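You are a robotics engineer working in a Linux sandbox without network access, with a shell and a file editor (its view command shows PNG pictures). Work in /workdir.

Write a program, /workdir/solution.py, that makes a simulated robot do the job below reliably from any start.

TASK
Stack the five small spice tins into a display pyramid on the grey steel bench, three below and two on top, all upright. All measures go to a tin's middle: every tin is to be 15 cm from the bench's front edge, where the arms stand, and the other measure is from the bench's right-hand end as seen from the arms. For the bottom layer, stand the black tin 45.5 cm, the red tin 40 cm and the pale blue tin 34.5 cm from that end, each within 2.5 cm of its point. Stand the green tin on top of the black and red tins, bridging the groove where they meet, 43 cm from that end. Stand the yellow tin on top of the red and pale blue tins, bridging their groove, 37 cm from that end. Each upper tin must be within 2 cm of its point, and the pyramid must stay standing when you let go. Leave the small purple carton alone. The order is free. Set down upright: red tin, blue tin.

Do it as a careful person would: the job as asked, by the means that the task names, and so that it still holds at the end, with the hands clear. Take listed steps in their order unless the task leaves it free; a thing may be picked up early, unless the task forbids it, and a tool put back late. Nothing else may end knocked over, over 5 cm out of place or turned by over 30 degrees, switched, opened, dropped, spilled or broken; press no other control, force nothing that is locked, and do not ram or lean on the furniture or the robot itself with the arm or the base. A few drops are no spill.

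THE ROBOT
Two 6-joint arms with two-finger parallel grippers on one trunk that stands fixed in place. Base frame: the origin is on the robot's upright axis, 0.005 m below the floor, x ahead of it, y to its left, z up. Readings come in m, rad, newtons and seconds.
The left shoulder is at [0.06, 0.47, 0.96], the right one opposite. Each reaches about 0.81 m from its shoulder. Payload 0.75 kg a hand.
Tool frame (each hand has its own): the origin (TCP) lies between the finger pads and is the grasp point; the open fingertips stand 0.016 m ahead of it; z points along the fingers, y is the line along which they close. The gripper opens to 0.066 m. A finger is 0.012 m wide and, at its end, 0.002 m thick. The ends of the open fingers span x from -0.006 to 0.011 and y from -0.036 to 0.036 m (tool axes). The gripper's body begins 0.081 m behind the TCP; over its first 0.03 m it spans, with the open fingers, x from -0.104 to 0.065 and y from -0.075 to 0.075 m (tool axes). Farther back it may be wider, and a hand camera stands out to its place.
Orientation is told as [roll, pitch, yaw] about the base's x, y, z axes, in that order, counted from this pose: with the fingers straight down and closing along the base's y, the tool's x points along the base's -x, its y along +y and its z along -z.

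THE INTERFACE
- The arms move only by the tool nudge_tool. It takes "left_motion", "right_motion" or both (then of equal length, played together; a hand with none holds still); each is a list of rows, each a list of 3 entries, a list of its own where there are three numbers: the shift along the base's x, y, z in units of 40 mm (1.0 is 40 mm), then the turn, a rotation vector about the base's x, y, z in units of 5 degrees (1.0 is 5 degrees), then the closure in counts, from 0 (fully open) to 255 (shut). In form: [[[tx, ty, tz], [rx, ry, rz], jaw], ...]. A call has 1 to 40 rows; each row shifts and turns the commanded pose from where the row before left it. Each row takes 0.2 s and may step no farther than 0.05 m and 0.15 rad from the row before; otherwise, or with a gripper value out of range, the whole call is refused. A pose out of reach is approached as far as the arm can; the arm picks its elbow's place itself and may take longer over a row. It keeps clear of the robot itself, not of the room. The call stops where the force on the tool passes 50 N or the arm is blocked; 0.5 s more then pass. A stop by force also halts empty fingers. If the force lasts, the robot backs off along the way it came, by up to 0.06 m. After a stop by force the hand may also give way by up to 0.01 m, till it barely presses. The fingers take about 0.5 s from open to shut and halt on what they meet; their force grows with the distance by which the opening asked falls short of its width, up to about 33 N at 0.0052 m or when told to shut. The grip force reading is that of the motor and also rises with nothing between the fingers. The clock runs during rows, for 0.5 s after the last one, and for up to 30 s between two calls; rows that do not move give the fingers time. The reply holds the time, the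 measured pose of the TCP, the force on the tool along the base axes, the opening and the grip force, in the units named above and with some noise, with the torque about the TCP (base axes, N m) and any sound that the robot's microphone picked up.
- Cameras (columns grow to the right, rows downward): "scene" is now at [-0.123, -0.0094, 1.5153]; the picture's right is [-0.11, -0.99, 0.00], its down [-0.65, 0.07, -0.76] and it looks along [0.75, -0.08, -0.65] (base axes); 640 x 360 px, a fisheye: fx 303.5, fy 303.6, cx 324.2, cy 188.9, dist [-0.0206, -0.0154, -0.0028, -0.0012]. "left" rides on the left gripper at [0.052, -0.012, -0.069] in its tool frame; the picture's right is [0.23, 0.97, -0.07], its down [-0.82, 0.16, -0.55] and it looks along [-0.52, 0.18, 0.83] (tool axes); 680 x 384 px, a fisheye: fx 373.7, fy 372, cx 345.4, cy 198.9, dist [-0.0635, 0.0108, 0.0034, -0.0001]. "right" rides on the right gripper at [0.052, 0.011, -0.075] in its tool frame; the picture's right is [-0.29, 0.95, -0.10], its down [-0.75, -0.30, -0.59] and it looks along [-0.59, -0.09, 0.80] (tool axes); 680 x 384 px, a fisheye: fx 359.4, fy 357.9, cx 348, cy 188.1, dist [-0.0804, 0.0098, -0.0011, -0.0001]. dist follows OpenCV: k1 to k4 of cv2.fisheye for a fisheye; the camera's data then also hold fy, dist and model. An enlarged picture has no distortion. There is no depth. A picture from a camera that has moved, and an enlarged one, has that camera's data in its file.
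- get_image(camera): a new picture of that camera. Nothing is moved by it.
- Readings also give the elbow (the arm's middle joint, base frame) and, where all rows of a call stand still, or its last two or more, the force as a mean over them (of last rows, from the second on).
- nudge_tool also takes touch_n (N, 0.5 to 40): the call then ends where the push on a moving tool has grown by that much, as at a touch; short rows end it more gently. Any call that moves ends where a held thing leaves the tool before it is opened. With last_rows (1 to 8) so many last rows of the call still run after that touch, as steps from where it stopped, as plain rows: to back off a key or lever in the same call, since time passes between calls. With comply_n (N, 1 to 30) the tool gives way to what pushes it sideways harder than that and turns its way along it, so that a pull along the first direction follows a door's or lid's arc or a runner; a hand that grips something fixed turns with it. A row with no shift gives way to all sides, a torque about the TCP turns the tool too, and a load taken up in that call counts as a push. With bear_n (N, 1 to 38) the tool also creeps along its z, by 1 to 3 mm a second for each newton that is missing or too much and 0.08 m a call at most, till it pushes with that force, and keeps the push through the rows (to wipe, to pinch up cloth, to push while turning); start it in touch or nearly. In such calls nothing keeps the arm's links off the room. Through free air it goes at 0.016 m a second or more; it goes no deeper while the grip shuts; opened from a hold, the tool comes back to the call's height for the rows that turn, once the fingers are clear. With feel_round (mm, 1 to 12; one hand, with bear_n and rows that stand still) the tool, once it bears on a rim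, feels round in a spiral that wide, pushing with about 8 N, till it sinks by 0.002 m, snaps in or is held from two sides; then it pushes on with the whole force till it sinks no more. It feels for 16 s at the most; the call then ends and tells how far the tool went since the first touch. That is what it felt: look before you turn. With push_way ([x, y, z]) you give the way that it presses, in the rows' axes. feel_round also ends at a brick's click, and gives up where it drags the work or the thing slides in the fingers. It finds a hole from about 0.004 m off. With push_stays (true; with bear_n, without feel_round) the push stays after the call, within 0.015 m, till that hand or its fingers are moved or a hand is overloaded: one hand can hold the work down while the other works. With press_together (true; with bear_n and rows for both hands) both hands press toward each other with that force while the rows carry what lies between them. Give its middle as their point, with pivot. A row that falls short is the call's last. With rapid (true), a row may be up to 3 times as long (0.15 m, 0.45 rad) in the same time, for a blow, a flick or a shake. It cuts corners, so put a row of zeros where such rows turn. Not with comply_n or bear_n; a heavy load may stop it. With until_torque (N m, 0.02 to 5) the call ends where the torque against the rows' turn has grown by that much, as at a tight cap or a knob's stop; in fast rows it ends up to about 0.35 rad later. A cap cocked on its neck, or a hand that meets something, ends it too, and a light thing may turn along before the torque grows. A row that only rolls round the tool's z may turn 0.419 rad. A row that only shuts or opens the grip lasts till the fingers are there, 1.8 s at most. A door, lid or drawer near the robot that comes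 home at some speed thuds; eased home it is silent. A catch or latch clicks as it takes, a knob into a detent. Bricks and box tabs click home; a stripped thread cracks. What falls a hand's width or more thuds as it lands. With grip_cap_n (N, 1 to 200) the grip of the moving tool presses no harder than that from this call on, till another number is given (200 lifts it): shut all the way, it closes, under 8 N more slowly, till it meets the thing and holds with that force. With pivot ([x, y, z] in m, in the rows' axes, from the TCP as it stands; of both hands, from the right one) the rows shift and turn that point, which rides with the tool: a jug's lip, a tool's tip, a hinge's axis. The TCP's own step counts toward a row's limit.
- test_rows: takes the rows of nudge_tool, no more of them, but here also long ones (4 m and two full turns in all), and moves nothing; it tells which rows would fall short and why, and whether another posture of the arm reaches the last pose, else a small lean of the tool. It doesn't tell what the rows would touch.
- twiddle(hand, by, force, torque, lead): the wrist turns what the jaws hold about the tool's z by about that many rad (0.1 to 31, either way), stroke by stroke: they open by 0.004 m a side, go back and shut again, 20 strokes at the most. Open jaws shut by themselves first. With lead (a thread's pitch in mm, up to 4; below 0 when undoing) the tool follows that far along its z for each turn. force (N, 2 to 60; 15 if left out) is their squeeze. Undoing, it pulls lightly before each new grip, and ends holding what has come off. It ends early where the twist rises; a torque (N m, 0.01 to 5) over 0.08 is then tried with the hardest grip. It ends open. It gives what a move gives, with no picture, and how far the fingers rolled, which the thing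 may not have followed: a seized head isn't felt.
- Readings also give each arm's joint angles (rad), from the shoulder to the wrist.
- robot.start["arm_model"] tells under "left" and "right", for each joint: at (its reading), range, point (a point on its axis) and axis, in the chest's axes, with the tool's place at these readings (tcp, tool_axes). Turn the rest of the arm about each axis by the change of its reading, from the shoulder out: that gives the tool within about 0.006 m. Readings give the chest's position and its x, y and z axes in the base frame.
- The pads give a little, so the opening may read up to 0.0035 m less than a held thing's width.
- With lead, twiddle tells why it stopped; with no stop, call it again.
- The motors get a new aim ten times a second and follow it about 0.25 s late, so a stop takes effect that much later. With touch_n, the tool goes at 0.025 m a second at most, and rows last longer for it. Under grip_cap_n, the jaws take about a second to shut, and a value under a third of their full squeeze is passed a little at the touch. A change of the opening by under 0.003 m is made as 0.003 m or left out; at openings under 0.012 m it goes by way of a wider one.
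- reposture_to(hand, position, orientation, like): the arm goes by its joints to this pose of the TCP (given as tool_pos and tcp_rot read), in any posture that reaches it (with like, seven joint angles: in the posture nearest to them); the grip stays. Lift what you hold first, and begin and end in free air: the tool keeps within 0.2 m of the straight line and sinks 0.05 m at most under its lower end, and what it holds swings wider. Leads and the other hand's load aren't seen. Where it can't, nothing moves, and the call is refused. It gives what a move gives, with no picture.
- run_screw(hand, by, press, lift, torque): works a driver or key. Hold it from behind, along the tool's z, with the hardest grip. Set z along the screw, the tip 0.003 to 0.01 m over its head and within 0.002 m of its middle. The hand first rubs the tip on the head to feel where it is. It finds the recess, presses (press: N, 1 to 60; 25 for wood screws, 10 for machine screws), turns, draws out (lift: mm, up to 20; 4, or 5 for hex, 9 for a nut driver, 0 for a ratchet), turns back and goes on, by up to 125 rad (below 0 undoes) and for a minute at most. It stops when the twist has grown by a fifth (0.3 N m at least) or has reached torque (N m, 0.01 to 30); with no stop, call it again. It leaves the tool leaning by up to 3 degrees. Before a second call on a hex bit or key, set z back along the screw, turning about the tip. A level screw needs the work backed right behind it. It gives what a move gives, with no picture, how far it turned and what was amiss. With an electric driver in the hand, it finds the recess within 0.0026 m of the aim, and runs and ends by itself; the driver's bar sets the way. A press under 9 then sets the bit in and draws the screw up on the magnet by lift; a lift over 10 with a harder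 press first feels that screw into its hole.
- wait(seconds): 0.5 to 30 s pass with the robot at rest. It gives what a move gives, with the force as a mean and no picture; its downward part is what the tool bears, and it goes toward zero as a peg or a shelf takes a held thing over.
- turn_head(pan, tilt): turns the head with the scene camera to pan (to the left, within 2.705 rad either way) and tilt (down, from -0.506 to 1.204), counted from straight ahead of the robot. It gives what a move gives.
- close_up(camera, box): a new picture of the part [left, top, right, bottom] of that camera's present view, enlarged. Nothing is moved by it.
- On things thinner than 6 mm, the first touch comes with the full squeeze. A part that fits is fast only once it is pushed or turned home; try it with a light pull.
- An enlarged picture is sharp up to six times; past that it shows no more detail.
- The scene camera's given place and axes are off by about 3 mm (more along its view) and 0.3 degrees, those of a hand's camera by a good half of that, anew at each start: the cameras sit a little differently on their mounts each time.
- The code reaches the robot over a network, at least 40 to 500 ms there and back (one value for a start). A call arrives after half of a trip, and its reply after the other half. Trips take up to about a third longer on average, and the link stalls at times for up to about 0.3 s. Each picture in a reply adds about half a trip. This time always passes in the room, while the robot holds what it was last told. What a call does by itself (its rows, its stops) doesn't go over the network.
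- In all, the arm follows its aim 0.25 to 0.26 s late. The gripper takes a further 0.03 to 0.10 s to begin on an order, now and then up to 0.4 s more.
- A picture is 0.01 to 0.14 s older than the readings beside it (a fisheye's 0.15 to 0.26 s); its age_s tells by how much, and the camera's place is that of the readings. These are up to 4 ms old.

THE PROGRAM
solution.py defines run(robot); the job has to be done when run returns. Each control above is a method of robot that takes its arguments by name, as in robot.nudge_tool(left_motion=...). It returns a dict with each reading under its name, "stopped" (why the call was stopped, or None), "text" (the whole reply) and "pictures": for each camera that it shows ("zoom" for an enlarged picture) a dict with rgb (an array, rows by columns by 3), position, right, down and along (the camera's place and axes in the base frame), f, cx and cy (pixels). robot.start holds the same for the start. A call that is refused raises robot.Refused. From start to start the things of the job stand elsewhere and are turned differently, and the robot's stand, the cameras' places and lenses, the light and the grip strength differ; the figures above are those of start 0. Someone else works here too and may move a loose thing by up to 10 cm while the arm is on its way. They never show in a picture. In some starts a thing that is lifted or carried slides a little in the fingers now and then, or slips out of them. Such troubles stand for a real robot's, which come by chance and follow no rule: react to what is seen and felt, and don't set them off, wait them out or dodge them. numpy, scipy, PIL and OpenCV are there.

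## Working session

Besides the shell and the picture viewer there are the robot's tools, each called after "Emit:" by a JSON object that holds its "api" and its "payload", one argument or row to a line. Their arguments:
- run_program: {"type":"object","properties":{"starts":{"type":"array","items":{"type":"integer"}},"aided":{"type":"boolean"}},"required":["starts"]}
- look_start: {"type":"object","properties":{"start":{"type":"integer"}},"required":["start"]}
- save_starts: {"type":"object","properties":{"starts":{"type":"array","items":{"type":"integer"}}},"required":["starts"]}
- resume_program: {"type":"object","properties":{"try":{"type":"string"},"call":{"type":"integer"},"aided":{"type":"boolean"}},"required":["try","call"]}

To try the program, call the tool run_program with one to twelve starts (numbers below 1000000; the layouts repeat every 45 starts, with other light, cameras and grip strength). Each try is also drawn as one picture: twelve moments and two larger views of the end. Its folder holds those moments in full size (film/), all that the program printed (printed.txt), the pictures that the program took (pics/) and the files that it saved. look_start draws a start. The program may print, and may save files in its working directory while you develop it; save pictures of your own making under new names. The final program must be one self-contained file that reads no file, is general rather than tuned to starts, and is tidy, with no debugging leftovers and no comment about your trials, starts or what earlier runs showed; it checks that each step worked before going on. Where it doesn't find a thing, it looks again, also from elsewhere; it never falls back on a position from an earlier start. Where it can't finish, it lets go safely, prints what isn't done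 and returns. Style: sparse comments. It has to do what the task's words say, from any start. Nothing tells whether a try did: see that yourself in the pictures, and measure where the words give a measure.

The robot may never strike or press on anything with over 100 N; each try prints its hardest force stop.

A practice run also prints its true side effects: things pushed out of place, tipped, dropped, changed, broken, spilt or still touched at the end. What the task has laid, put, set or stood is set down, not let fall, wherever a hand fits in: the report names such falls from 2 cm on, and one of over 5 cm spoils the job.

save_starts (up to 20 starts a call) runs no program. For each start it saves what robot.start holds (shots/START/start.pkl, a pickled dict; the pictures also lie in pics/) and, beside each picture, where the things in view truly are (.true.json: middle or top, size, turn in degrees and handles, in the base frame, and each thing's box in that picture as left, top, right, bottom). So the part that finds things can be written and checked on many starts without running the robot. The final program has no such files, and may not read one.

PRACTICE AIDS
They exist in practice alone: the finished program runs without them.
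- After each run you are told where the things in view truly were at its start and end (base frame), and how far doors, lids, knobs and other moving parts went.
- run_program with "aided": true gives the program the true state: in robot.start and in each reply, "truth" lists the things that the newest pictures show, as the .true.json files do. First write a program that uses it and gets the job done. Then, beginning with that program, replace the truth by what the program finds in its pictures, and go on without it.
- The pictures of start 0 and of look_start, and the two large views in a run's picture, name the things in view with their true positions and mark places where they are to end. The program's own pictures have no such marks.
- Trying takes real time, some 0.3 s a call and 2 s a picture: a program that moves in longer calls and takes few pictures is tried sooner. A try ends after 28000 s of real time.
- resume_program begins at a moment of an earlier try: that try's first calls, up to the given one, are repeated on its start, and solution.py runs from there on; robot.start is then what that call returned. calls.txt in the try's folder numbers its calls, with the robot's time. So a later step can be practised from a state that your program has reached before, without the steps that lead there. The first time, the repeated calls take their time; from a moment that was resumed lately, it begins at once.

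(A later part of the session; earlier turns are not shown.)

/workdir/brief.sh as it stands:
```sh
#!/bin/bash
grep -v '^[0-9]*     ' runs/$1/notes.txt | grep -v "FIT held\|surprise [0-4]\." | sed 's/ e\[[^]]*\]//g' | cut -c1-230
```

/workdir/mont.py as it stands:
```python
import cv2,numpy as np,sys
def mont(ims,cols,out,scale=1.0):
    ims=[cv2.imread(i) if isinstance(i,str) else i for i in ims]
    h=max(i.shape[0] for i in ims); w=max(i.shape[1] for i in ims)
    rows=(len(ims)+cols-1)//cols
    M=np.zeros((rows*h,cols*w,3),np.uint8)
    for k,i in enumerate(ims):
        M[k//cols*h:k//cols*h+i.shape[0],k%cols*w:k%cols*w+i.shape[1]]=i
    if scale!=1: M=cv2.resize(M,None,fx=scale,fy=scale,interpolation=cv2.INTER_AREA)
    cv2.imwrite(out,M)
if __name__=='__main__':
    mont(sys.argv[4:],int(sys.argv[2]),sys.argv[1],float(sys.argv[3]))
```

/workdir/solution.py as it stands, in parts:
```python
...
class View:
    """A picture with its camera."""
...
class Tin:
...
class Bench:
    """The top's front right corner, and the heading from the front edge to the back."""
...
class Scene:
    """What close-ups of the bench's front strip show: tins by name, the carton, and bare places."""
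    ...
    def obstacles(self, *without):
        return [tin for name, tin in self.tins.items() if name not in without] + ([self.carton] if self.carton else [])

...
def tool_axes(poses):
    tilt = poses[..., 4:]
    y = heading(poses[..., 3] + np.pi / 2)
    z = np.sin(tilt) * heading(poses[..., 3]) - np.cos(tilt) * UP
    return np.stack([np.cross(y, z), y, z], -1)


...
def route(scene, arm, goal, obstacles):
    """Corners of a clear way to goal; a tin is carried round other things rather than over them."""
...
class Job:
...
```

View /workdir/v/a.png

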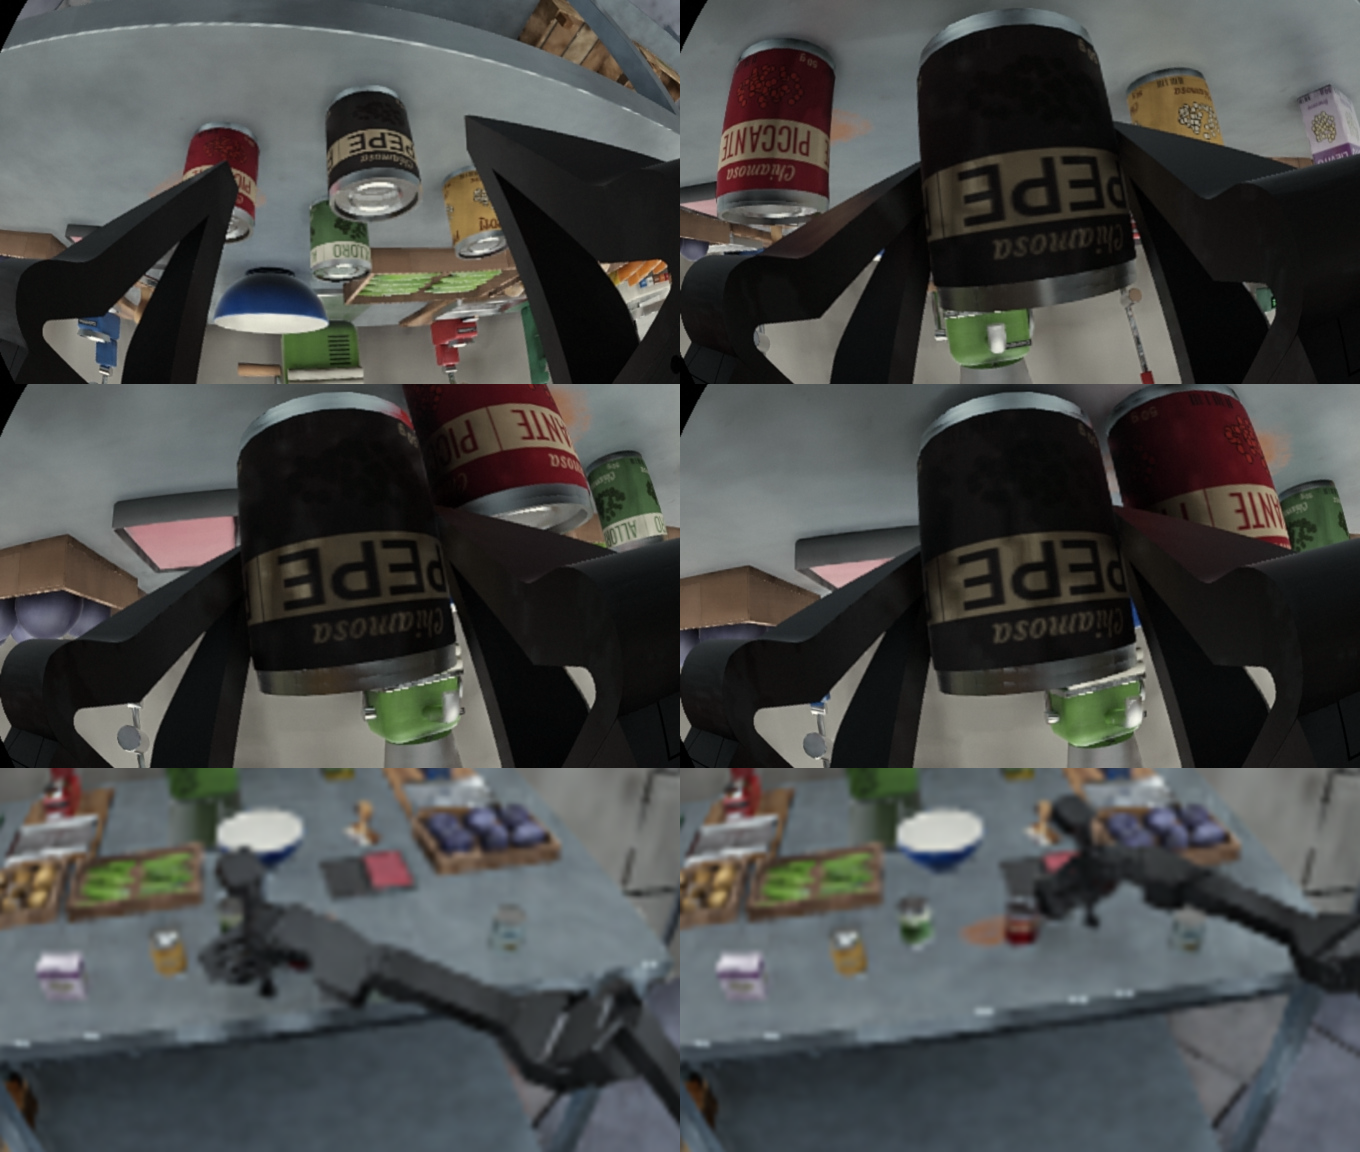

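```bash
cd /workdir && cat > off.py <<'E'
import pickle,numpy as np,cv2,types
import solution as S
from mont import mont
def unpack(p): return {**p,'rgb':cv2.imdecode(p['rgb'],1)}
def load(run): return pickle.load(open(f'runs/{run}/log.pkl','rb'))
def scene_of(s,expected=None):
    return S.Scene([S.View(unpack(p)) for p in s['pics']],S.Bench(**s['bench']),s['radius'],[S.Tin(**t) for t in s['tins'].values()] if expected is None else expected)
def job_of(start):
    r=types.SimpleNamespace(start=pickle.load(open(f'shots/{start%45}/start.pkl','rb')))
    return S.Job(r)
E
export OMP_NUM_THREADS=1; python3 -c "
from off import *
Sc,F=load('008_start11')
sc=scene_of(Sc[2]); job=job_of(11); arm=job.arms[1]
arm.pose=np.array([.533,.066,.983,*np.radians([29,50])]); goal=np.array([.640,-.124,.966,*np.radians([31,50])])
ax=S.tool_axes(arm.pose); arm.held=S.Tin(ax.T@(-0.009*S.UP),ax.T@S.UP,sc.radius); arm.gap=lambda:0.046
r=S.route(sc,arm,goal,sc.obstacles('black'))
print(np.array(r)[:,:3]*1000, sc.tins['red'].centre*1000)
"
for r in 3 6 9; do echo == $r; ./brief.sh 008_start$r | grep -v "FIT ahead" | cut -c1-190; done
```

```text
[[ 533.   66. 1028.]
 [ 640. -124. 1028.]
 [ 640. -124.  966.]] [577.8 -14.6 928.3]
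== 3
13 SCENE z 0.9000 d 46.0 red 0.61 [593.  50.] | yellow 0.60 [790. 119.] | green 0.60 [706. 200.] | blue 0.53 [312.  71.] | black 0.51 [708.  58.] carton seen
25 surprise 10.1 [-8.   3.2 -4.6  0.8 -6.6  0.3]
53 SCENE z 0.8933 d 47.7 black 0.68 [716.  61.] | red 0.62 [599.  49.] | yellow 0.60 [798. 119.] | green 0.58 [714. 201.] | blue 0.53 [316.  71.] carton [5.9 6.1]
53 PLAN black left to [475.  55.] [0. 0. 1.] pick [-29.  45.] put [-54.  45.] cost 8.4 cpu 13
105 SCENE z 0.8933 d 47.7 black 0.68 [475.  60.] | red 0.62 [599.  49.] | yellow 0.61 [798. 119.] | green 0.58 [714. 201.] | blue 0.54 [316.  71.] carton [5.9 6.1]
105 PLAN black right to [455. 150.] [0. 0. 1.] pick [42. 25.] put [35. 25.] cost 0.0 cpu 18
153 SCENE z 0.8933 d 47.7 black 0.66 [455. 151.] | red 0.62 [599.  49.] | yellow 0.61 [798. 119.] | green 0.58 [714. 201.] | blue 0.54 [316.  71.] carton [6.  5.8]
153 PLAN red right to [400. 150.] [0. 0. 1.] pick [51. 25.] put [80. 25.] cost 1.1 cpu 23
207 SCENE z 0.8933 d 47.7 black 0.66 [455. 151.] | yellow 0.61 [798. 119.] | green 0.59 [714. 201.] | red 0.58 [402. 150.] | blue 0.54 [316.  71.] carton [6.  5.8]
207 PLAN blue right to [345. 150.] [0. 0. 1.] pick [26. 25.] put [76. 25.] cost 1.0 cpu 29
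257 SCENE z 0.8933 d 47.7 black 0.66 [455. 151.] | yellow 0.61 [798. 119.] | red 0.59 [402. 150.] | green 0.59 [714. 201.] | blue 0.56 [347. 154.] carton [6.  5.9]
257 PLAN green left to [550.  80.] [0. 0. 1.] pick [-21.  30.] put [-49.  30.] cost 5.5 cpu 34
320 SCENE z 0.8933 d 47.7 black 0.66 [455. 151.] | green 0.63 [549.  81.] | yellow 0.61 [798. 119.] | red 0.58 [402. 150.] | blue 0.57 [347. 154.] carton [5.9 6.1]
320 PLAN green right to [430. 150.] [0. 0. 1.] pick [46. 25.] put [33. 25.] cost 0.0 cpu 40
376 SCENE z 0.8933 d 47.7 green 0.62 [430. 148.] | black 0.70 [455. 152.] | red 0.62 [402. 150.] | yellow 0.61 [798. 119.] | blue 0.57 [347. 154.] carton [6.2 5.6]
376 PLAN yellow left to [575.  80.] [0. 0. 1.] pick [-28.  25.] put [-47.  25.] cost 6.6 cpu 46
428 SCENE z 0.8933 d 47.7 yellow 0.67 [572.  86.] | green 0.62 [430. 148.] | black 0.71 [455. 152.] | red 0.62 [402. 150.] | blue 0.57 [347. 154.] carton [6.2 5.6]
428 PLAN yellow right to [373. 150.] [0. 0. 1.] pick [47. 30.] put [78. 30.] cost 1.2 cpu 51
483 SCENE z 0.8933 d 47.7 yellow 0.65 [375. 153.] | green 0.62 [430. 148.] | black 0.70 [455. 152.] | red 0.66 [402. 150.] | blue 0.57 [347. 155.] carton [5.9 6.1]
== 6
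9 SCENE z 0.9000 d 46.0 black 0.69 [735.  92.] | red 0.66 [615.  53.] | yellow 0.65 [818. 124.] | green 0.60 [708. 182.] | blue 0.55 [280.  76.] carton seen
44 SCENE z 0.9051 d 48.2 black 0.69 [729.  89.] | red 0.66 [609.  50.] | yellow 0.65 [810. 120.] | green 0.61 [702. 178.] | blue 0.57 [279.  74.] carton [8.3 0.3]
44 PLAN black left to [725.  55.] [0. 0. 1.] pick [ 4. 30.] put [-38.  30.] cost 19.1 cpu 12
84 SCENE z 0.9051 d 48.2 black 0.69 [724.  46.] | red 0.66 [609.  50.] | yellow 0.65 [810. 120.] | green 0.60 [702. 178.] | blue 0.57 [279.  74.] carton [ 8.5 -0.2]
84 surprise 26.6 [-4.4 -2.4 -4.5 -1.4 -0.6  0. ]
84 PLAN black right to [455. 150.] [0. 0. 1.] pick [31. 60.] put [ 8. 60.] cost 11.4 cpu 18
129 SCENE z 0.9051 d 48.2 black 0.68 [455. 154.] | red 0.66 [593.  50.] | yellow 0.64 [810. 120.] | green 0.60 [702. 178.] | blue 0.57 [279.  74.] carton [8.5 0.1]
129 PLAN red right to [400. 150.] [0. 0. 1.] pick [43. 35.] put [64. 35.] cost 3.6 cpu 23
173 SCENE z 0.9051 d 48.2 red 0.70 [404. 152.] | black 0.67 [455. 154.] | yellow 0.64 [810. 120.] | green 0.59 [702. 178.] | blue 0.57 [279.  74.] carton [8.5 0.1]
173 PLAN blue right to [345. 150.] [0. 0. 1.] pick [14. 35.] put [69. 35.] cost 2.0 cpu 28
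217 SCENE z 0.9051 d 48.2 red 0.68 [404. 152.] | black 0.67 [455. 154.] | yellow 0.64 [810. 120.] | blue 0.64 [347. 149.] | green 0.60 [702. 178.] carton [8.2 0.8]
217 PLAN green left to [600.  80.] [0. 0. 1.] pick [-33.  45.] put [-45.  45.] cost 9.5 cpu 33
263 SCENE z 0.9051 d 48.2 red 0.68 [404. 152.] | black 0.67 [455. 154.] | blue 0.64 [347. 149.] | yellow 0.64 [810. 120.] | green 0.58 [599.  83.] carton [ 8.7 -0.2]
263 PLAN green right to [430. 151.] [0. 0. 1.] pick [42. 40.] put [26. 40.] cost 1.5 cpu 38
317 SCENE z 0.9051 d 48.2 yellow 0.64 [810. 120.] | red 0.64 [387. 162.] | black 0.70 [421. 195.] | blue 0.67 [342. 150.] | green 0.57 [528.  82.] carton [8.3 0.3]
317 PLAN red right to [250.  80.] [0. 0. 1.] pick [72. 45.] put [11. 45.] cost 12.3 cpu 45
362 SCENE z 0.9051 d 48.2 black 0.71 [421. 195.] | yellow 0.64 [810. 120.] | blue 0.62 [335. 147.] | red 0.62 [250.  82.] | green 0.55 [528.  82.] carton [8.3 0. ]
362 surprise 5.8 [ 0.2  0.4 -0.1  1.1 -2.3  0. ]
362 PLAN black right to [455. 150.] [0. 0. 1.] pick [-16.  50.] put [68. 50.] cost 7.3 cpu 50
395 SCENE z 0.9051 d 48.2 black 0.72 [422. 195.] | yellow 0.64 [810. 120.] | red 0.63 [250.  82.] | blue 0.62 [335. 147.] | green 0.56 [528.  82.] carton [7.9 1.2]
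395 PLAN black right to [455. 150.] [0. 0. 1.] pick [-6. 45.] put [38. 45.] cost 7.2 cpu 54
445 SCENE z 0.9051 d 48.2 black 0.68 [455. 152.] | yellow 0.65 [810. 120.] | red 0.63 [250.  82.] | blue 0.62 [335. 147.] | green 0.57 [528.  82.] carton [8.2 0.6]
445 PLAN blue right to [100. 140.] [0. 0. 1.] pick [28. 25.] put [-5. 25.] cost 1.2 cpu 60
487 SCENE z 0.9051 d 48.2 black 0.68 [455. 151.] | yellow 0.64 [810. 120.] | red 0.63 [250.  82.] | green 0.55 [528.  82.] | blue 0.55 [100. 140.] carton [8.1 1.4]
487 PLAN red right to [400. 150.] [0. 0. 1.] pick [11. 40.] put [74. 40.] cost 3.4 cpu 65
532 SCENE z 0.9051 d 48.2 red 0.70 [401. 150.] | black 0.69 [455. 152.] | yellow 0.64 [810. 120.] | green 0.56 [528.  82.] | blue 0.55 [100. 140.] carton [8.6 0.1]
532 PLAN blue right to [345. 150.] [0. 0. 1.] pick [-5. 35.] put [69. 35.] cost 3.1 cpu 70
589 SCENE z 0.9051 d 48.2 red 0.69 [401. 150.] | black 0.69 [455. 152.] | yellow 0.64 [810. 120.] | blue 0.58 [252. 111.] | green 0.56 [528.  82.] carton [8.3 0.3]
589 PLAN blue right to [345. 150.] [0. 0. 1.] pick [11. 35.] put [69. 35.] cost 3.1 cpu 76
632 SCENE z 0.9051 d 48.2 red 0.70 [401. 150.] | black 0.69 [455. 152.] | yellow 0.64 [810. 120.] | blue 0.59 [350. 148.] | green 0.56 [528.  82.] carton [8.2 0.6]
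632 surprise 12.0 [-0.5  0.2 -3.3 -1.3  0.7  0. ]
632 PLAN green right to [430. 150.] [0. 0. 1.] pick [37. 35.] put [26. 35.] cost 1.4 cpu 81
676 SCENE z 0.9051 d 48.2 yellow 0.64 [810. 120.] | green 0.64 [431. 148.] | black 0.72 [455. 152.] | red 0.69 [401. 150.] | blue 0.59 [350. 148.] carton [8.2 0.8]
676 PLAN yellow left to [675.  55.] [0. 0. 1.] pick [-28.  25.] put [-42.  25.] cost 12.2 cpu 86
720 SCENE z 0.9051 d 48.2 yellow 0.68 [672.  58.] | green 0.64 [431. 148.] | black 0.72 [455. 152.] | red 0.68 [401. 150.] | blue 0.59 [350. 148.] carton [8.3 0.3]
720 PLAN yellow right to [374. 150.] [0. 0. 1.] pick [48. 50.] put [71. 50.] cost 6.2 cpu 91
766 SCENE z 0.9051 d 48.2 yellow 0.66 [375. 149.] | green 0.64 [431. 148.] | black 0.73 [455. 152.] | red 0.68 [401. 150.] | blue 0.58 [350. 148.] carton [8.2 0.8]
== 9
12 SCENE z 0.9000 d 46.0 red 0.70 [607.  92.] | black 0.69 [692.  82.] | yellow 0.64 [827. 129.] | green 0.58 [711. 178.] | blue 0.56 [290.  80.] carton seen
22 surprise 7.6 [11.2 -3.7  3.8 -4.3  3.   0.2]
38 surprise 8.1 [ 5.6 -7.6 -4.3 -0.5 -3.7  0.1]
42 surprise 8.7 [-3.   5.8  2.9  2.2 -2.   0.1]
48 SCENE z 0.9092 d 46.6 red 0.68 [598.  90.] | black 0.68 [682.  80.] | yellow 0.65 [814. 127.] | green 0.59 [701. 174.] | blue 0.56 [285.  78.] carton [-2.5 -8.9]
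48 PLAN black left to [500.  55.] [0. 0. 1.] pick [-43.  40.] put [-36.  40.] cost 8.0 cpu 12
98 SCENE z 0.9092 d 46.6 black 0.69 [503.  57.] | red 0.67 [598.  90.] | yellow 0.65 [814. 127.] | green 0.60 [701. 174.] | blue 0.56 [285.  78.] carton [-2.5 -8.9]
98 PLAN black right to [455. 150.] [0. 0. 1.] pick [44. 25.] put [34. 25.] cost 0.0 cpu 18
136 SCENE z 0.9092 d 46.6 red 0.68 [598.  90.] | black 0.67 [455. 151.] | yellow 0.65 [814. 127.] | green 0.60 [701. 174.] | blue 0.56 [285.  78.] carton [-2.5 -8.9]
136 PLAN red right to [400. 150.] [0. 0. 1.] pick [48. 25.] put [70. 25.] cost 0.7 cpu 22
180 SCENE z 0.9092 d 46.6 black 0.68 [455. 151.] | red 0.66 [405. 151.] | yellow 0.65 [814. 127.] | green 0.60 [701. 174.] | blue 0.56 [285.  78.] carton [-2.5 -8.9]
180 PLAN blue right to [345. 150.] [0. 0. 1.] pick [22. 25.] put [64. 25.] cost 0.6 cpu 27
196 SCENE z 0.9092 d 46.6 black 0.67 [455. 151.] | yellow 0.65 [814. 127.] | red 0.65 [405. 151.] | green 0.60 [701. 174.] | blue 0.58 [214.  38.] carton [-2.5 -8.9]
196 PLAN blue right to [345. 150.] [0. 0. 1.] pick [14. 25.] put [64. 25.] cost 0.6 cpu 31
234 SCENE z 0.9092 d 46.6 black 0.68 [455. 151.] | red 0.66 [405. 151.] | yellow 0.65 [814. 127.] | green 0.60 [701. 174.] | blue 0.55 [355. 145.] carton [-2.5 -8.9]
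234 surprise 66.5 [-4.3  6.2 -5.9 -0.8 -0.2  0. ]
234 PLAN green left to [600.  80.] [0. 0. 1.] pick [-36.  25.] put [-49.  25.] cost 5.1 cpu 37
276 SCENE z 0.9092 d 46.6 green 0.67 [600.  80.] | black 0.67 [455. 151.] | red 0.66 [405. 151.] | yellow 0.65 [815. 127.] | blue 0.55 [355. 145.] carton [-2.5 -8.9]
276 PLAN green right to [430. 150.] [0. 0. 1.] pick [49. 25.] put [32. 25.] cost 0.0 cpu 42
322 SCENE z 0.9092 d 46.6 yellow 0.65 [815. 127.] | green 0.64 [429. 149.] | black 0.72 [455. 151.] | red 0.71 [405. 151.] | blue 0.55 [355. 145.] carton [-2.5 -8.9]
322 PLAN yellow left to [600.  80.] [0. 0. 1.] pick [-29.  25.] put [-49.  25.] cost 6.4 cpu 48
369 SCENE z 0.9092 d 46.6 yellow 0.69 [597.  83.] | green 0.64 [428. 149.] | black 0.72 [455. 151.] | red 0.71 [405. 151.] | blue 0.55 [355. 145.] carton [-2.5 -8.9]
369 PLAN yellow right to [376. 150.] [0. 0. 1.] pick [48. 25.] put [77. 25.] cost 1.0 cpu 53
418 SCENE z 0.9092 d 46.6 green 0.63 [428. 149.] | black 0.72 [455. 151.] | yellow 0.59 [380. 150.] | red 0.62 [405. 151.] | blue 0.54 [355. 146.] carton [-2.5 -8.9]
```

```bash
cd /workdir && cat > seg.sh <<'E'
#!/bin/bash
awk -v a=$2 -v b=$3 '$1>=a && $1<=b' runs/$1/notes.txt | grep -v SCENE | sed 's/  */ /g; s/\. / /g; s/\.\]/]/g' | cut -c1-170
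E
chmod +x seg.sh; ./seg.sh 008_start6 44 80; echo; ./seg.sh 008_start6 280 312; echo;  ./seg.sh 008_start9 210 232
```

```text
44 r [ 240 -697 1120] [-26 17] miss [-2.4 1.2 0.1] lag [-2.3 1.1 0.2] F [-4.1, 8.7, -6.4]
44 PLAN black left to [725 55] [0 0 1] pick [ 4 30] put [-38 30] cost 19.1 cpu 12
53 l [ 483 103 1016] [ 4 29] miss [ 0.4 2.6 -3.2] lag [ 0.4 2.6 -3.1] F [-14.5, 16.9, -7.2] [0.563, 0.109, 0.936] 0
53 FIT ahead black 0.63 moved [ 2 1.1 -0.6] [-0.3 -0.1 0 ] vs truth [-1.4 0.8 -0.4]
53 surprise 1.2 [-1.3 -0.8 0.4 0.1 -0.4 0 ]
56 l [560 109 990] [ 4 30] miss [-0.7 -1.6 -2.5] lag [-0.7 -1.6 -2.5] F [7.5, -7.3, 7.0] [0.563, 0.109, 0.936] 0
58 l [560 109 945] [ 4 30] miss [ -2.7 1.1 -14.4] lag [ -2.7 1.1 -14.5] F [11.3, -10.6, 1.7] [0.563, 0.109, 0.936] 0
59 l [560 109 945] [ 4 30] miss [-0.1 -0.4 2.7] lag [ -2.9 0.8 -11.7] F [-15.1, 14.0, -6.0] [0.563, 0.109, 0.936] 0
64 l [560 109 990] [ 4 30] miss [ 0.7 -1.3 9.5] lag [-2 -0.1 -4.9] F [-19.0, 16.7, -7.0] [0.563, 0.11, 0.988] 1
64 FIT held black 0.55 moved [-2.1 1.5 0.9] [ 0.2 -0.9 0 ] vs truth [-3.7 -0.2 -0.1]
66 l [526 100 978] [-38 29] miss [ -1.2 -0.6 -23.2] lag [ -1.2 -0.6 -23.2] F [16.3, -13.4, -0.1] [0.527, 0.103, 0.943] 3
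68 l [526 100 978] [-38 29] miss [-1 0.7 -4.6] lag [ -2.2 0.1 -27.8] F [-1.8, 0.9, -8.6] [0.527, 0.104, 0.962] 4
69 l [526 100 978] [-38 29] miss [ 0.4 -0.4 1.8] lag [ -1.7 -0.2 -23.2] F [-5.8, 3.4, -8.3] [0.529, 0.103, 0.968] 3
69 FIT held black 0.58 moved [ 0.2 0.2 -1.1] [ 0.4 1 -0 ] vs truth [-2.9 0.2 -0.9]
70 l [526 100 971] [-38 30] miss [ 2.1 -0.7 1.4] lag [ -0 -0.5 -23.6] F [19.5, -15.4, 2.3] [0.53, 0.103, 0.961] 2
71 l [526 100 957] [-38 30] miss [ 1.5 -0.6 6 ] lag [ -0.6 -0.5 -19 ] F [14.0, -11.4, 0.6] [0.53, 0.103, 0.951] 2
72 l [526 100 957] [-38 30] miss [-0.1 0.3 -1.9] lag [ -0.7 -0.2 -20.9] F [18.0, -14.0, 0.0] [0.528, 0.104, 0.943] 2
72 FIT held black 0.60 moved [-0.5 0.2 1.4] [-0.5 -1.6 0 ] vs truth [-3.1 -0.2 0.8]
75 l [527 100 946] [-38 28] miss [-1.9 1.6 7.7] lag [ -2.6 1.1 -11.4] F [-6.9, 5.5, -4.2] [0.527, 0.105, 0.943] 2
78 l [ 527 100 1020] [-38 28] miss [ 0.7 -0.2 5.2] lag [ 0.1 -0.7 -13.8] F [-11.6, 8.5, -8.1] [0.521, 0.102, 0.936] 0

281 r [560 -21 990] [42 40] miss [ -0 0.2 -10.2] lag [ -1.6 -3.6 -11.7] F [-10.4, -9.9, -3.2] [0.562, -0.018, 0.971] 1
281 FIT held green 0.63 moved [-0.9 0.5 0.7] [ 0.4 -0.3 0 ] vs truth [-3.8 -2.8 0.6]
285 r [ 640 -187 1036] [26 40] miss [ -0.8 1.9 -31.5] lag [ -0.9 1.8 -31.2] F [29.2, 13.9, 4.8] [0.642, -0.182, 0.996] 3
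286 r [ 640 -187 1036] [26 40] miss [-0.5 -2 -2.7] lag [ -1.5 0.1 -27.4] F [-6.4, -2.7, -8.6] [0.642, -0.186, 1.025] 3
286 FIT held green 0.61 moved [-0.1 0.2 -0.1] [-0.1 0.2 -0 ] vs truth [-4.9 -2.4 0.7]
287 r [ 640 -187 1029] [26 40] miss [ 0.4 -2.4 -3.6] lag [ -0.6 -0.2 -28.4] F [27.4, 13.5, 5.7] [0.643, -0.186, 1.017] 3
289 r [ 640 -187 1015] [26 40] miss [ 1.3 -1.7 -2.7] lag [ 0.2 0.5 -27.5] F [25.6, 12.7, 6.0] [0.644, -0.186, 1.003] 3
290 r [ 640 -187 1015] [26 40] miss [ 1.1 -1.9 -4.4] lag [ 1.4 -1.4 -29.2] F [28.1, 12.9, 5.4] [0.644, -0.186, 1.002] 3
291 r [ 640 -187 1015] [26 40] miss [ 0.3 -1.1 -6.3] lag [ 1.7 -2.5 -31.1] F [29.3, 12.4, 5.4] [0.643, -0.185, 1.0] 3
292 r [ 640 -187 1015] [26 40] miss [ 0.1 -0.4 -6.4] lag [ 1.8 -2.9 -31.2] F [25.5, 10.3, 3.1] [0.643, -0.184, 1.0] 3
293 r [ 640 -187 1015] [26 40] miss [ 0 -0.3 -6.4] lag [ 1.8 -3.2 -31.2] F [15.0, 6.9, -1.9] [0.643, -0.184, 1.0] 3
294 r [ 640 -187 1015] [26 40] miss [-0.6 0.5 -6.1] lag [ 1.3 -2.7 -30.9] F [-1.2, -1.6, -9.4] [0.642, -0.183, 1.0] 3
295 r [ 640 -187 1035] [26 40] miss [-0.8 0.9 3.9] lag [ 1 -2.4 -21.1] F [-11.3, -5.4, -8.4] [0.642, -0.183, 1.03] 2
298 r [563 -95 974] [37 40] miss [ -1 -3.2 -15.5] lag [ -1 -3.1 -15.3] F [11.9, 7.8, 3.6] [0.565, -0.096, 0.95] 2
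299 r [563 -95 974] [37 40] miss [-0.7 -1.5 -4.5] lag [ -1.9 -4.4 -19.8] F [-8.4, -7.1, -6.1] [0.565, -0.094, 0.962] 2
300 r [563 -95 974] [37 40] miss [-0.3 -0.2 1.8] lag [ -2.3 -4.6 -18 ] F [-9.7, -8.5, -6.5] [0.566, -0.093, 0.968] 2
300 FIT held green 0.60 moved [ 0.3 0.2 -0 ] [ 0.2 -0.1 -0 ] vs truth [-4.7 -2.5 0.1]
302 r [563 -96 966] [37 40] miss [1 0.7 7.8] lag [ -1 -3.6 -12 ] F [10.3, 7.3, 4.2] [0.567, -0.092, 0.966] 2
303 r [563 -96 952] [37 40] miss [ 0.8 0.8 14.6] lag [-1.2 -3.5 -5.2] F [5.9, 4.3, 4.6] [0.567, -0.092, 0.959] 1
304 r [563 -96 952] [37 40] miss [-0.8 0.1 3.1] lag [-1.8 -3.6 -2.1] F [3.6, 2.7, 6.6] [0.565, -0.093, 0.947] 1
305 r [563 -96 952] [37 40] miss [ 0.2 0.2 -0.1] lag [-1.5 -3.6 -2.3] F [-1.4, -1.1, 4.3] [0.566, -0.093, 0.944] 1
305 FIT held green 0.62 moved [-0.4 -0.4 0.1] [-0.1 -0.2 0 ] vs truth [-4.9 -2.5 0.2]
307 r [563 -95 943] [37 40] miss [0.5 0.2 2.3] lag [-1.3 -3.5 0.1] F [2.0, 1.4, 6.6] [0.567, -0.092, 0.937] 1
308 r [563 -95 940] [37 40] miss [1.4 0.7 4.5] lag [-0.3 -3.1 2.3] F [7.2, 5.2, 8.7] [0.567, -0.092, 0.936] 0
312 r [ 563 -95 1007] [37 40] miss [ -0.3 1 -29.5] lag [ -2 -2.8 -31.5] F [-0.3, -1.1, -8.0] [0.567, -0.091, 0.936] 0

213 r [ 417 -383 993] [14 25] miss [ -2.7 -1.1 -16 ] lag [-3.4 -0.4 -9.1] F [-0.4, -1.0, -12.0] [0.41, -0.383, 0.966] 2
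213 FIT held blue 0.64 moved [ 0.4 -0.1 0.1] [ 0.6 0.2 -0 ] vs truth [ 3.8 -1.3 2.3]
216 r [ 532 -274 978] [64 26] miss [-4.5 -3.5 -3.2] lag [-4.5 -3.6 -3.4] F [-18.8, -5.5, -5.5] [0.524, -0.274, 0.964] 1
217 r [ 532 -274 978] [64 26] miss [ 0.9 -0.4 -0.4] lag [-3.6 -3.9 -3.9] F [-19.4, -5.0, -5.3] [0.53, -0.271, 0.966] 1
217 FIT held blue 0.65 moved [-0.2 0.1 0.1] [ 0.1 -0.1 -0 ] vs truth [ 3 -3 2.9]
219 r [ 533 -256 970] [64 26] miss [0.8 0.8 0.2] lag [-3.7 -2.7 -3.3] F [-17.1, -6.6, -3.3] [0.531, -0.252, 0.959] 1
221 r [ 533 -256 956] [64 26] miss [5.3 1.5 6.9] lag [ 0.7 -2 3.5] F [5.9, 1.2, 5.4] [0.535, -0.251, 0.952] 1
222 r [ 533 -256 956] [64 26] miss [-1.3 -0.3 -7.3] lag [-0.5 -2.3 -3.8] F [12.6, 4.3, 5.0] [0.529, -0.253, 0.937] 1
223 r [ 533 -256 956] [64 26] miss [-3 -0.5 -7.3] lag [ -3.5 -2.9 -11.1] F [-8.1, -3.7, -5.7] [0.527, -0.253, 0.937] 2
224 r [ 533 -256 956] [64 26] miss [-0.5 0.4 1.4] lag [-4 -2.5 -9.7] F [-11.7, -4.4, -8.0] [0.529, -0.253, 0.946] 2
224 FIT held blue 0.64 moved [ 0.4 -0.2 -0.5] [-0.2 -0 0 ] vs truth [ 4 -2.5 2.3]
226 r [ 533 -256 948] [64 26] miss [2.5 0.4 9.8] lag [-1 -2.4 -1.1] F [9.0, 2.1, 4.5] [0.532, -0.252, 0.946] 1
229 r [ 533 -256 1022] [64 26] miss [ 4.2 2.4 -10.3] lag [ 0.8 -0.3 -21.5] F [-3.2, -1.3, -9.8] [0.525, -0.244, 0.937] 0
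```

```bash
cd /workdir && ./seg.sh 008_start6 370 392; echo; ./seg.sh 008_start6 552 575; echo;  ./seg.sh 008_start3 280 305
```

```text
371 r [ 604 -173 1016] [-16 32] miss [-3.1 -2.5 -3.7] lag [-3.1 -2.6 -3.5] F [-12.3, -9.1, -2.2] [0.686, -0.191, 0.936] 0
371 FIT ahead black 0.64 moved [ 0.3 0.5 -0.6] [ 0.2 -0 0 ] vs truth [-3.4 -1.7 -0.4]
371 surprise 0.3 [-0.2 -0.4 0.4 0 0.3 0 ]
375 r [ 682 -193 990] [-16 50] miss [-3.3 0.5 -3.7] lag [-3.3 0.3 -3.6] F [4.7, 4.3, 5.3] [0.686, -0.191, 0.936] 0
376 r [ 682 -193 990] [-16 50] miss [-1.3 -2.4 -2.5] lag [-3 -1.1 -6.1] F [-27.0, -17.0, -4.8] [0.686, -0.191, 0.936] 0
377 r [ 682 -193 990] [-16 50] miss [-1.8 -2.8 -5.1] lag [ -2.3 -2.2 -11.2] F [-0.9, 0.2, 1.1] [0.686, -0.191, 0.936] 0
378 r [ 682 -193 990] [-16 50] miss [-2.6 -4.1 -2.6] lag [ -1.1 -3.7 -13.8] F [-9.4, -7.7, -3.2] [0.686, -0.191, 0.936] 0
378 r [ 682 -193 990] [-16 50] miss [-4 -2.9 -2.9] lag [ -0.8 -3.7 -16.7] F [-16.4, -12.1, -6.2] [0.686, -0.191, 0.936] 0
380 r [ 682 -193 990] [-16 50] miss [-4.7 -2.2 -2.7] lag [ -0.7 -2.8 -19.4] F [2.7, -0.5, -1.6] [0.686, -0.191, 0.936] 0
382 r [ 682 -193 945] [-16 50] miss [2.4 2 9.8] lag [-3.4 -4.5 -7 ] F [-4.5, -2.1, 2.4] [0.686, -0.191, 0.936] 0
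383 r [ 682 -193 945] [-16 50] miss [ 3.8 4.1 -0.2] lag [-4 -3.4 -7.2] F [-21.5, -13.7, 0.3] [0.686, -0.191, 0.936] 0
384 r [ 682 -193 945] [-16 50] miss [ 2.9 4.1 -10.2] lag [ -4.1 -1.3 -17.4] F [16.5, 11.8, 2.6] [0.686, -0.191, 0.936] 0
384 r [ 682 -193 945] [-16 50] miss [ -0.3 0.5 -18.1] lag [ -4.5 -0.9 -35.4] F [32.0, 21.7, -1.7] [0.686, -0.191, 0.936] 0
386 r [ 682 -193 945] [-16 50] miss [ 0.4 -0.4 -10.5] lag [ -4 -1.1 -35.5] F [-3.2, -0.9, -7.3] [0.686, -0.191, 0.936] 0
386 r [ 682 -193 945] [-16 50] miss [ 0.5 -0.4 -10.5] lag [ -3.5 -1.5 -35.5] F [27.5, 18.2, -1.2] [0.686, -0.191, 0.936] 0
390 r [ 682 -193 999] [-16 50] miss [-6.8 -5.7 -9.9] lag [ -0.3 -0.4 -34.8] F [20.6, 13.1, -1.7] [0.686, -0.19, 0.936] 0

554 r [ 644 -289 971] [69 34] miss [-5.2 -4.9 -6.2] lag [-5.1 -4.8 -6 ] F [-27.9, -4.1, -4.8] [0.641, -0.292, 0.96] 1
555 r [ 644 -289 971] [69 34] miss [ 1.1 -0.3 0.6] lag [-4.3 -5.3 -5.4] F [-30.3, -3.5, -6.4] [0.648, -0.288, 0.966] 1
555 FIT held blue 0.64 moved [-0.2 -0.2 -0.4] [-0.1 0.1 0 ] vs truth [-5.1 -1.8 0.5]
557 r [ 643 -271 963] [69 34] miss [1.1 0.3 2 ] lag [-4.2 -4.7 -4.1] F [-18.3, -3.6, -0.4] [0.647, -0.269, 0.96] 1
558 r [ 643 -271 949] [69 34] miss [ 2.9 -0.4 2.3] lag [-2.5 -5.3 -3.8] F [6.4, -0.3, 5.6] [0.649, -0.27, 0.947] 1
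560 r [ 643 -271 949] [69 34] miss [ 0.9 -0.2 -7.8] lag [ -1.5 -5.5 -11.5] F [26.6, 2.4, 8.4] [0.646, -0.269, 0.937] 1
560 r [ 643 -271 949] [69 34] miss [-0.5 0.1 -7.4] lag [ -2.1 -5.4 -18.9] F [-1.2, -0.5, -3.0] [0.645, -0.269, 0.937] 2
561 r [ 643 -271 949] [69 34] miss [-2.4 0.3 -2.3] lag [ -4.5 -5.1 -21.3] F [-12.8, -2.7, -7.3] [0.643, -0.269, 0.942] 2
562 r [ 643 -271 949] [69 34] miss [ 1 1 12.3] lag [-3.7 -4.1 -9.1] F [-26.3, -4.6, -6.6] [0.646, -0.268, 0.957] 1
563 r [ 643 -271 949] [69 34] miss [-1.2 -0.1 -6.3] lag [ -4.7 -4.2 -15.3] F [18.4, 3.4, 4.2] [0.644, -0.269, 0.938] 2
565 r [ 643 -271 969] [69 34] miss [-0.1 0.8 -1.2] lag [ -3.6 -3.4 -10.2] F [-24.6, -4.0, -5.5] [0.645, -0.268, 0.963] 1
568 r [ 608 -370 971] [11 34] miss [ -3.9 -3.5 -22.3] lag [ -3.9 -3.4 -22 ] F [20.6, 3.0, -1.1] [0.608, -0.369, 0.944] 3
569 r [ 608 -370 971] [11 34] miss [-1.3 -1.4 -4.1] lag [ -5.2 -4.5 -26 ] F [0.0, -0.2, -8.7] [0.61, -0.367, 0.962] 3
570 r [ 608 -370 971] [11 34] miss [-0 -0.7 0.9] lag [ -5.2 -5.2 -23.9] F [-1.3, -1.5, -8.3] [0.612, -0.366, 0.967] 3
570 FIT held blue 0.66 moved [ 0.3 -0.1 0.1] [ 0.1 0.1 -0 ] vs truth [-5.7 -3.1 0.3]
572 r [ 608 -370 963] [11 34] miss [ 3 0.1 10.7] lag [ -2.2 -4.3 -14.1] F [11.5, 1.6, 1.8] [0.615, -0.366, 0.969] 2
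573 r [ 608 -370 949] [11 34] miss [ 2.7 0.2 16.7] lag [-2.5 -4.2 -8.1] F [9.9, 0.1, 3.8] [0.615, -0.365, 0.961] 2
574 r [ 608 -370 949] [11 34] miss [-1.1 -0.5 2.4] lag [-3.5 -5 -5.7] F [7.9, 1.1, 3.8] [0.611, -0.366, 0.947] 1
575 r [ 608 -370 949] [11 34] miss [-0.8 -0 2.3] lag [-4.3 -5 -3.4] F [-1.2, -1.0, 2.5] [0.611, -0.366, 0.946] 1

282 l [493 -24 966] [-49 30] miss [-1.1 6.1 -3.8] lag [-0.9 6.3 -3.7] F [-20.6, 23.0, -7.2] [0.491, -0.017, 0.949] 1
283 l [493 -24 966] [-49 30] miss [-1.5 -0 0.7] lag [-2.6 6 -2.9] F [-20.9, 24.8, -7.8] [0.491, -0.023, 0.953] 1
283 FIT held green 0.69 moved [-0.5 0.5 0.6] [-0.6 -0.7 0 ] vs truth [-1 -1.1 2.4]
285 l [494 -25 957] [-49 29] miss [-1.2 -0.7 3.7] lag [-2.2 5.4 0.1] F [2.5, -1.4, 5.1] [0.492, -0.024, 0.948] 1
286 l [494 -25 943] [-49 29] miss [-0.1 -1.7 7.6] lag [-1.2 4.3 4 ] F [5.4, -5.9, 7.3] [0.493, -0.025, 0.937] 1
287 l [494 -25 943] [-49 29] miss [-1.2 -0.8 -7.1] lag [-2.3 3.7 -3.2] F [9.3, -10.9, 6.2] [0.491, -0.024, 0.923] 2
288 l [494 -25 943] [-49 29] miss [-2.2 0.8 -5.8] lag [-4.5 4.3 -9.1] F [-18.5, 20.4, -7.2] [0.491, -0.023, 0.924] 2
290 l [494 -25 943] [-49 29] miss [0.7 0.7 6.2] lag [-3.9 4.9 -2.8] F [-22.9, 24.2, -7.5] [0.494, -0.023, 0.936] 2
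291 l [494 -25 943] [-49 29] miss [ 1.6 -0.7 5.2] lag [-2.3 4.2 2.4] F [-0.8, 0.1, 3.3] [0.495, -0.024, 0.935] 2
292 l [494 -25 943] [-49 29] miss [ 1.3 0.4 -7.7] lag [-0.9 4.7 -5.4] F [11.1, -12.4, 4.4] [0.494, -0.023, 0.922] 2
294 l [494 -25 963] [-49 29] miss [ 0.1 1.1 -10.6] lag [-2 5.4 -8.3] F [-19.3, 21.7, -7.7] [0.493, -0.023, 0.939] 2
295 l [494 -25 965] [-49 29] miss [ -2 3.6 -21.6] lag [ -1.8 3.5 -21.5] F [21.8, -23.9, 3.9] [0.491, -0.02, 0.93] 3
296 l [494 -25 965] [-49 29] miss [ 0.8 0.4 16.9] lag [-1.4 3.6 -4.5] F [-23.3, 25.8, -9.9] [0.494, -0.023, 0.969] 2
297 l [494 -25 965] [-49 29] miss [ 0.6 0.8 -14.4] lag [ -0.5 4.5 -19.1] F [21.4, -22.6, 4.7] [0.493, -0.023, 0.937] 3
298 l [494 -25 965] [-49 29] miss [-0.7 -0.2 9.8] lag [-1.5 4.2 -9.1] F [-19.5, 21.6, -9.0] [0.492, -0.024, 0.962] 2
299 l [494 -25 965] [-49 29] miss [ 0.1 -0.9 -1.9] lag [ -1.2 3.4 -11.1] F [15.4, -16.8, 6.2] [0.493, -0.024, 0.95] 3
299 FIT held green 0.72 moved [ 0.3 -0.3 -0.1] [ 0.2 0.2 -0 ] vs truth [-0.7 -1.7 2.1]
301 l [493 -24 957] [-49 29] miss [ 0.4 -1.2 -7.2] lag [ -0.9 2.9 -16.4] F [18.1, -21.1, 5.6] [0.493, -0.024, 0.937] 3
303 l [493 -24 943] [-49 29] miss [ 0 -1.3 -7.8] lag [ -1.2 3 -17 ] F [23.5, -24.7, 6.1] [0.492, -0.024, 0.922] 3
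304 l [493 -24 943] [-49 29] miss [-1.4 0.7 -7.3] lag [ -2.7 3.7 -24.3] F [-3.3, 2.4, -6.0] [0.491, -0.023, 0.923] 3
305 l [493 -24 943] [-49 29] miss [-0.2 -0.9 10.6] lag [ -3.1 2.6 -13.6] F [-11.6, 12.6, -6.1] [0.492, -0.024, 0.941] 2
```

```bash
cd /workdir && python3 -c "
import pickle,pprint
s=pickle.load(open('shots/0/start.pkl','rb')); pprint.pprint(s['arm_model']['right'],width=200); print(s.keys())"
cat > exp1.py <<'E'
import numpy as np, pickle
from scipy.spatial.transform import Rotation as R
def fk(m,q,chest):
    Rr,t=np.eye(3),np.zeros(3)
    for a,p,d in zip(m['axis'],m['point'],q-np.array(m['at'])):
        a=np.array(a)/np.linalg.norm(a); p=np.array(p); r=R.from_rotvec(a*d).as_matrix()
        t=t+Rr@(p-r@p); Rr=Rr@r
    return Rr@m['tcp']+t+chest,Rr
def run(robot):
    s=robot.start; M=s['arm_model']; ch=np.array(s['chest position'])
    q={k:np.array(M[k]['at']) for k in ('left','right')}
    log=[]; rng=np.random.default_rng(1)
    def go(goal,n,rest=1):
        mo={}
        for k in q:
            P=[fk(M[k],q[k]+(goal[k]-q[k])*u,ch) for u in np.linspace(0,1,n+1)]
            mo[k+'_motion']=[[((b[0]-a[0])/.04).tolist(),(np.degrees(R.from_matrix(b[1]@a[1].T).as_rotvec())/5).tolist(),0] for a,b in zip(P,P[1:])]+[[[0,0,0],[0,0,0],0]]*rest
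            q[k]=goal[k].copy()
        r=robot.nudge_tool(**mo)
        log.append(({k:q[k].copy() for k in q},n,{k:v for k,v in r.items() if k not in('pictures','truth')}))
        if r['stopped'] or 'out of reach' in r['text']: print(len(log),r['text'][-200:])
    base={'left':np.array([-.2,.75,0,.6,0,1.3,0]),'right':np.array([.2,.75,0,.6,0,1.3,0])}
    if len(q['left'])==6: base={k:np.delete(v,2) for k,v in base.items()}
    idx=[0,1,2,3,4,5] if len(q['left'])==6 else [0,1,3,4,5,6]
    go(base,20)
    for j in (1,2):
        for d in [1]*8+[-1]*12+[1]*4:
            e=np.eye(len(q['left']))[idx[j]]*d*0.006
            go({k:q[k]+e for k in q},1)
    for d in [1]*7+[-1]*11+[1]*4:
        e=np.eye(len(q['left']))[[idx[0],idx[3],idx[4],idx[5]]].sum(0)*d*0.006
        go({k:q[k]+e for k in q},1)
    for i in range(40):
        amp=(0.15,0.04)[i%2]
        g={}
        for k in q:
            g[k]=(base[k] if i%2==0 else q[k]).copy(); g[k][idx]+=rng.uniform(-amp,amp,6)
        go(g,(9,3)[i%2])
        if i%10==0: go(g,1,5)
    pickle.dump((M,ch,{k:v for k,v in s.items() if k not in('pictures','truth')},log),open('log.pkl','wb'))
E
python3 -c "
import pickle,numpy as np
from exp1 import fk
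s=pickle.load(open('shots/0/start.pkl','rb')); m=s['arm_model']['right']
q=np.array([.2,.75,0,.6,0,1.3,0])
if len(m['at'])==6:q=np.delete(q,2)
print(fk(m,q,np.array(s['chest position'])))"
```

```text
{'at': [0.66602, -0.03421, 0.0, 1.42628, -0.00175, 1.76016, 0.66392],
 'axis': [[0.0, 0.0, 1.0], [-0.6178, 0.7863, 0.0], [0.0, 0.0, 0.0], [-0.6178, 0.7863, 0.0], [0.7738, 0.608, 0.1777], [-0.6176, 0.7865, -0.0017], [-0.0075, -0.008, -0.9999]],
 'point': [[0.06, -0.47, -0.048], [0.06, -0.47, 0.0], [0.06, -0.47, 0.0], [0.0987, -0.4396, 0.3019], [0.2535, -0.318, 0.3374], [0.3309, -0.2572, 0.3552], [0.3301, -0.258, 0.2504]],
 'range': [[-3.05433, 3.05433], [-1.81514, 1.22173], [0.0, 0.0], [0.03491, 3.10669], [-3.05433, 3.05433], [-1.8326, 2.19911], [-3.05433, 3.05433]],
 'slides': [False, False, False, False, False, False, False],
 'tcp': [0.3295, -0.2588, 0.1554],
 'tool_axes': [[-1.0, -0.0009, 0.0067], [-0.001, 1.0, -0.008], [-0.0067, -0.008, -0.9999]]}
dict_keys(['stopped', 'text', 't', 'left_tool_pos', 'left_tcp_rot', 'left_wrist_force', 'left_ft_torque', 'left_finger_gap', 'left_grip_force', 'left_joint angles', 'left_elbow', 'right_tool_pos', 'right_tcp_rot', 'right_wrist_force', 'right_ft_torque', 'right_finger_gap', 'right_grip_force', 'right_joint angles', 'right_elbow', 'chest position', 'chest axes', 'head pan, tilt', 'pictures', 'arm_model'])
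(array([nan, nan, nan]), array([[nan, nan, nan],
       [nan, nan, nan],
       [nan, nan, nan]]))/workdir/exp1.py:6: RuntimeWarning: invalid value encountered in divide
  a=np.array(a)/np.linalg.norm(a); p=np.array(p); r=R.from_rotvec(a*d).as_matrix()
```

```bash
cd /workdir && sed -i 's|a=np.array(a)/np.linalg.norm(a)|a=np.array(a)/(np.linalg.norm(a)+1e-12)|; s|\[-.2,.75,0,.6,0,1.3,0\]|[-.3,.42,0,.8,0,1.3,0]|; s|\[.2,.75,0,.6,0,1.3,0\]|[.3,.42,0,.8,0,1.3,0]|; s|amp=(0.15,0.04)|amp=(0.1,0.03)|' exp1.py && python3 -c "
import pickle,numpy as np
from exp1 import fk
s=pickle.load(open('shots/0/start.pkl','rb')); m=s['arm_model']['right']
for q in ([.3,.42,0,.8,0,1.3,0],[.3,.55,0,.93,0,1.43,0]): print(fk(m,np.array(q),np.array(s['chest position']))[0])" && cp exp1.py solution.py
```

```text
[ 0.60943417 -0.30016114  1.15018033]
[ 0.58786684 -0.30683189  1.0171935 ]
```

Emit:
{"api": "run_program", "payload": {
  "starts": [6,11],
  "aided": true
}}

```text
start 6: the program ran to its end; ended at 160 s after 115 calls; force stops 0; side effects: none; picture: runs/009_start6/film.png
truly, at the start (base frame, m): pepper tin middle [0.563, 0.109, 0.936], turned 18.0 degrees; chilli powder tin middle [0.531, -0.012, 0.936], turned -87.0 degrees; aniseed tin middle [0.574, -0.34, 0.936], turned 109.0 degrees; bay leaf tin middle [0.652, 0.088, 0.936], turned 12.0 degrees; pine nut tin middle [0.589, 0.192, 0.936], turned -87.0 degrees; orange half middle [0.753, 0.683, 0.934], turned 133.0 degrees; orange half middle [0.742, 0.766, 0.934], turned 125.0 degrees; yeast carton middle [0.564, 0.333, 0.936], turned -45.0 degrees; orange half middle [0.731, 0.848, 0.934], turned 123.0 degrees; walnut middle [0.756, 0.548, 0.929], turned 17.0 degrees
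truly, at the end (base frame, m): pepper tin middle [0.563, 0.109, 0.936], turned 18.0 degrees; packing bench corner top [0.65, -0.343, 0.906], turned -87.0 degrees; chilli powder tin middle [0.531, -0.012, 0.936], turned -87.0 degrees; aniseed tin middle [0.574, -0.34, 0.936], turned 109.0 degrees; bay leaf tin middle [0.652, 0.088, 0.936], turned 12.0 degrees; pine nut tin middle [0.589, 0.192, 0.936], turned -87.0 degrees; orange half middle [0.753, 0.683, 0.934], turned 133.0 degrees; orange half middle [0.742, 0.766, 0.934], turned 125.0 degrees; walnut middle [0.756, 0.548, 0.929], turned 17.0 degrees; plum middle [0.826, -0.342, 0.94], turned -53.0 degrees; ink pad middle [0.786, -0.177, 0.914], turned -8.0 degrees; walnut middle [0.799, 0.551, 0.929], turned 18.0 degrees; walnut middle [0.758, 0.498, 0.928], turned -176.0 degrees; plum middle [0.831, -0.415, 0.939], turned -49.0 degrees; lemon half middle [0.837, 0.695, 0.93], turned 128.0 degrees; citrus tray middle [0.784, 0.773, 0.923], turned -82.0 degrees

start 11: the program ran to its end; ended at 198 s after 115 calls; force stops 0; side effects: none; picture: runs/009_start11/film.png
truly, at the start (base frame, m): pepper tin middle [0.558, 0.062, 0.929], turned -85.0 degrees; packing bench corner top [0.66, -0.313, 0.899], turned -85.0 degrees; chilli powder tin middle [0.581, -0.015, 0.929], turned 23.0 degrees; aniseed tin middle [0.59, -0.317, 0.929], turned -85.0 degrees; bay leaf tin middle [0.651, 0.081, 0.929], turned 19.0 degrees; pine nut tin middle [0.589, 0.175, 0.929], turned -85.0 degrees; orange half middle [0.737, 0.692, 0.927], turned 131.0 degrees; orange half middle [0.73, 0.775, 0.927], turned 123.0 degrees; walnut middle [0.743, 0.581, 0.922], turned 19.0 degrees; yeast carton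 middle [0.549, 0.327, 0.929], turned -93.0 degrees; orange half middle [0.723, 0.858, 0.927], turned 121.0 degrees; walnut middle [0.747, 0.531, 0.921], turned -175.0 degrees
truly, at the end (base frame, m): pepper tin middle [0.558, 0.062, 0.929], turned -85.0 degrees; packing bench corner top [0.66, -0.313, 0.899], turned -85.0 degrees; chilli powder tin middle [0.581, -0.015, 0.929], turned 23.0 degrees; aniseed tin middle [0.59, -0.317, 0.929], turned -85.0 degrees; bay leaf tin middle [0.651, 0.081, 0.929], turned 19.0 degrees; pine nut tin middle [0.589, 0.175, 0.929], turned -85.0 degrees; orange half middle [0.737, 0.692, 0.927], turned 131.0 degrees; walnut middle [0.743, 0.581, 0.922], turned 19.0 degrees; orange half middle [0.73, 0.775, 0.927], turned 123.0 degrees; walnut middle [0.747, 0.531, 0.921], turned -175.0 degrees; walnut middle [0.786, 0.584, 0.922], turned 19.0 degrees; plum middle [0.832, -0.291, 0.933], turned -49.0 degrees; lemon half middle [0.821, 0.699, 0.923], turned 126.0 degrees; plum middle [0.842, -0.364, 0.932], turned -45.0 degrees; walnut middle [0.79, 0.535, 0.922], turned 19.0 degrees; walnut middle [0.751, 0.481, 0.923], turned -76.0 degrees
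```

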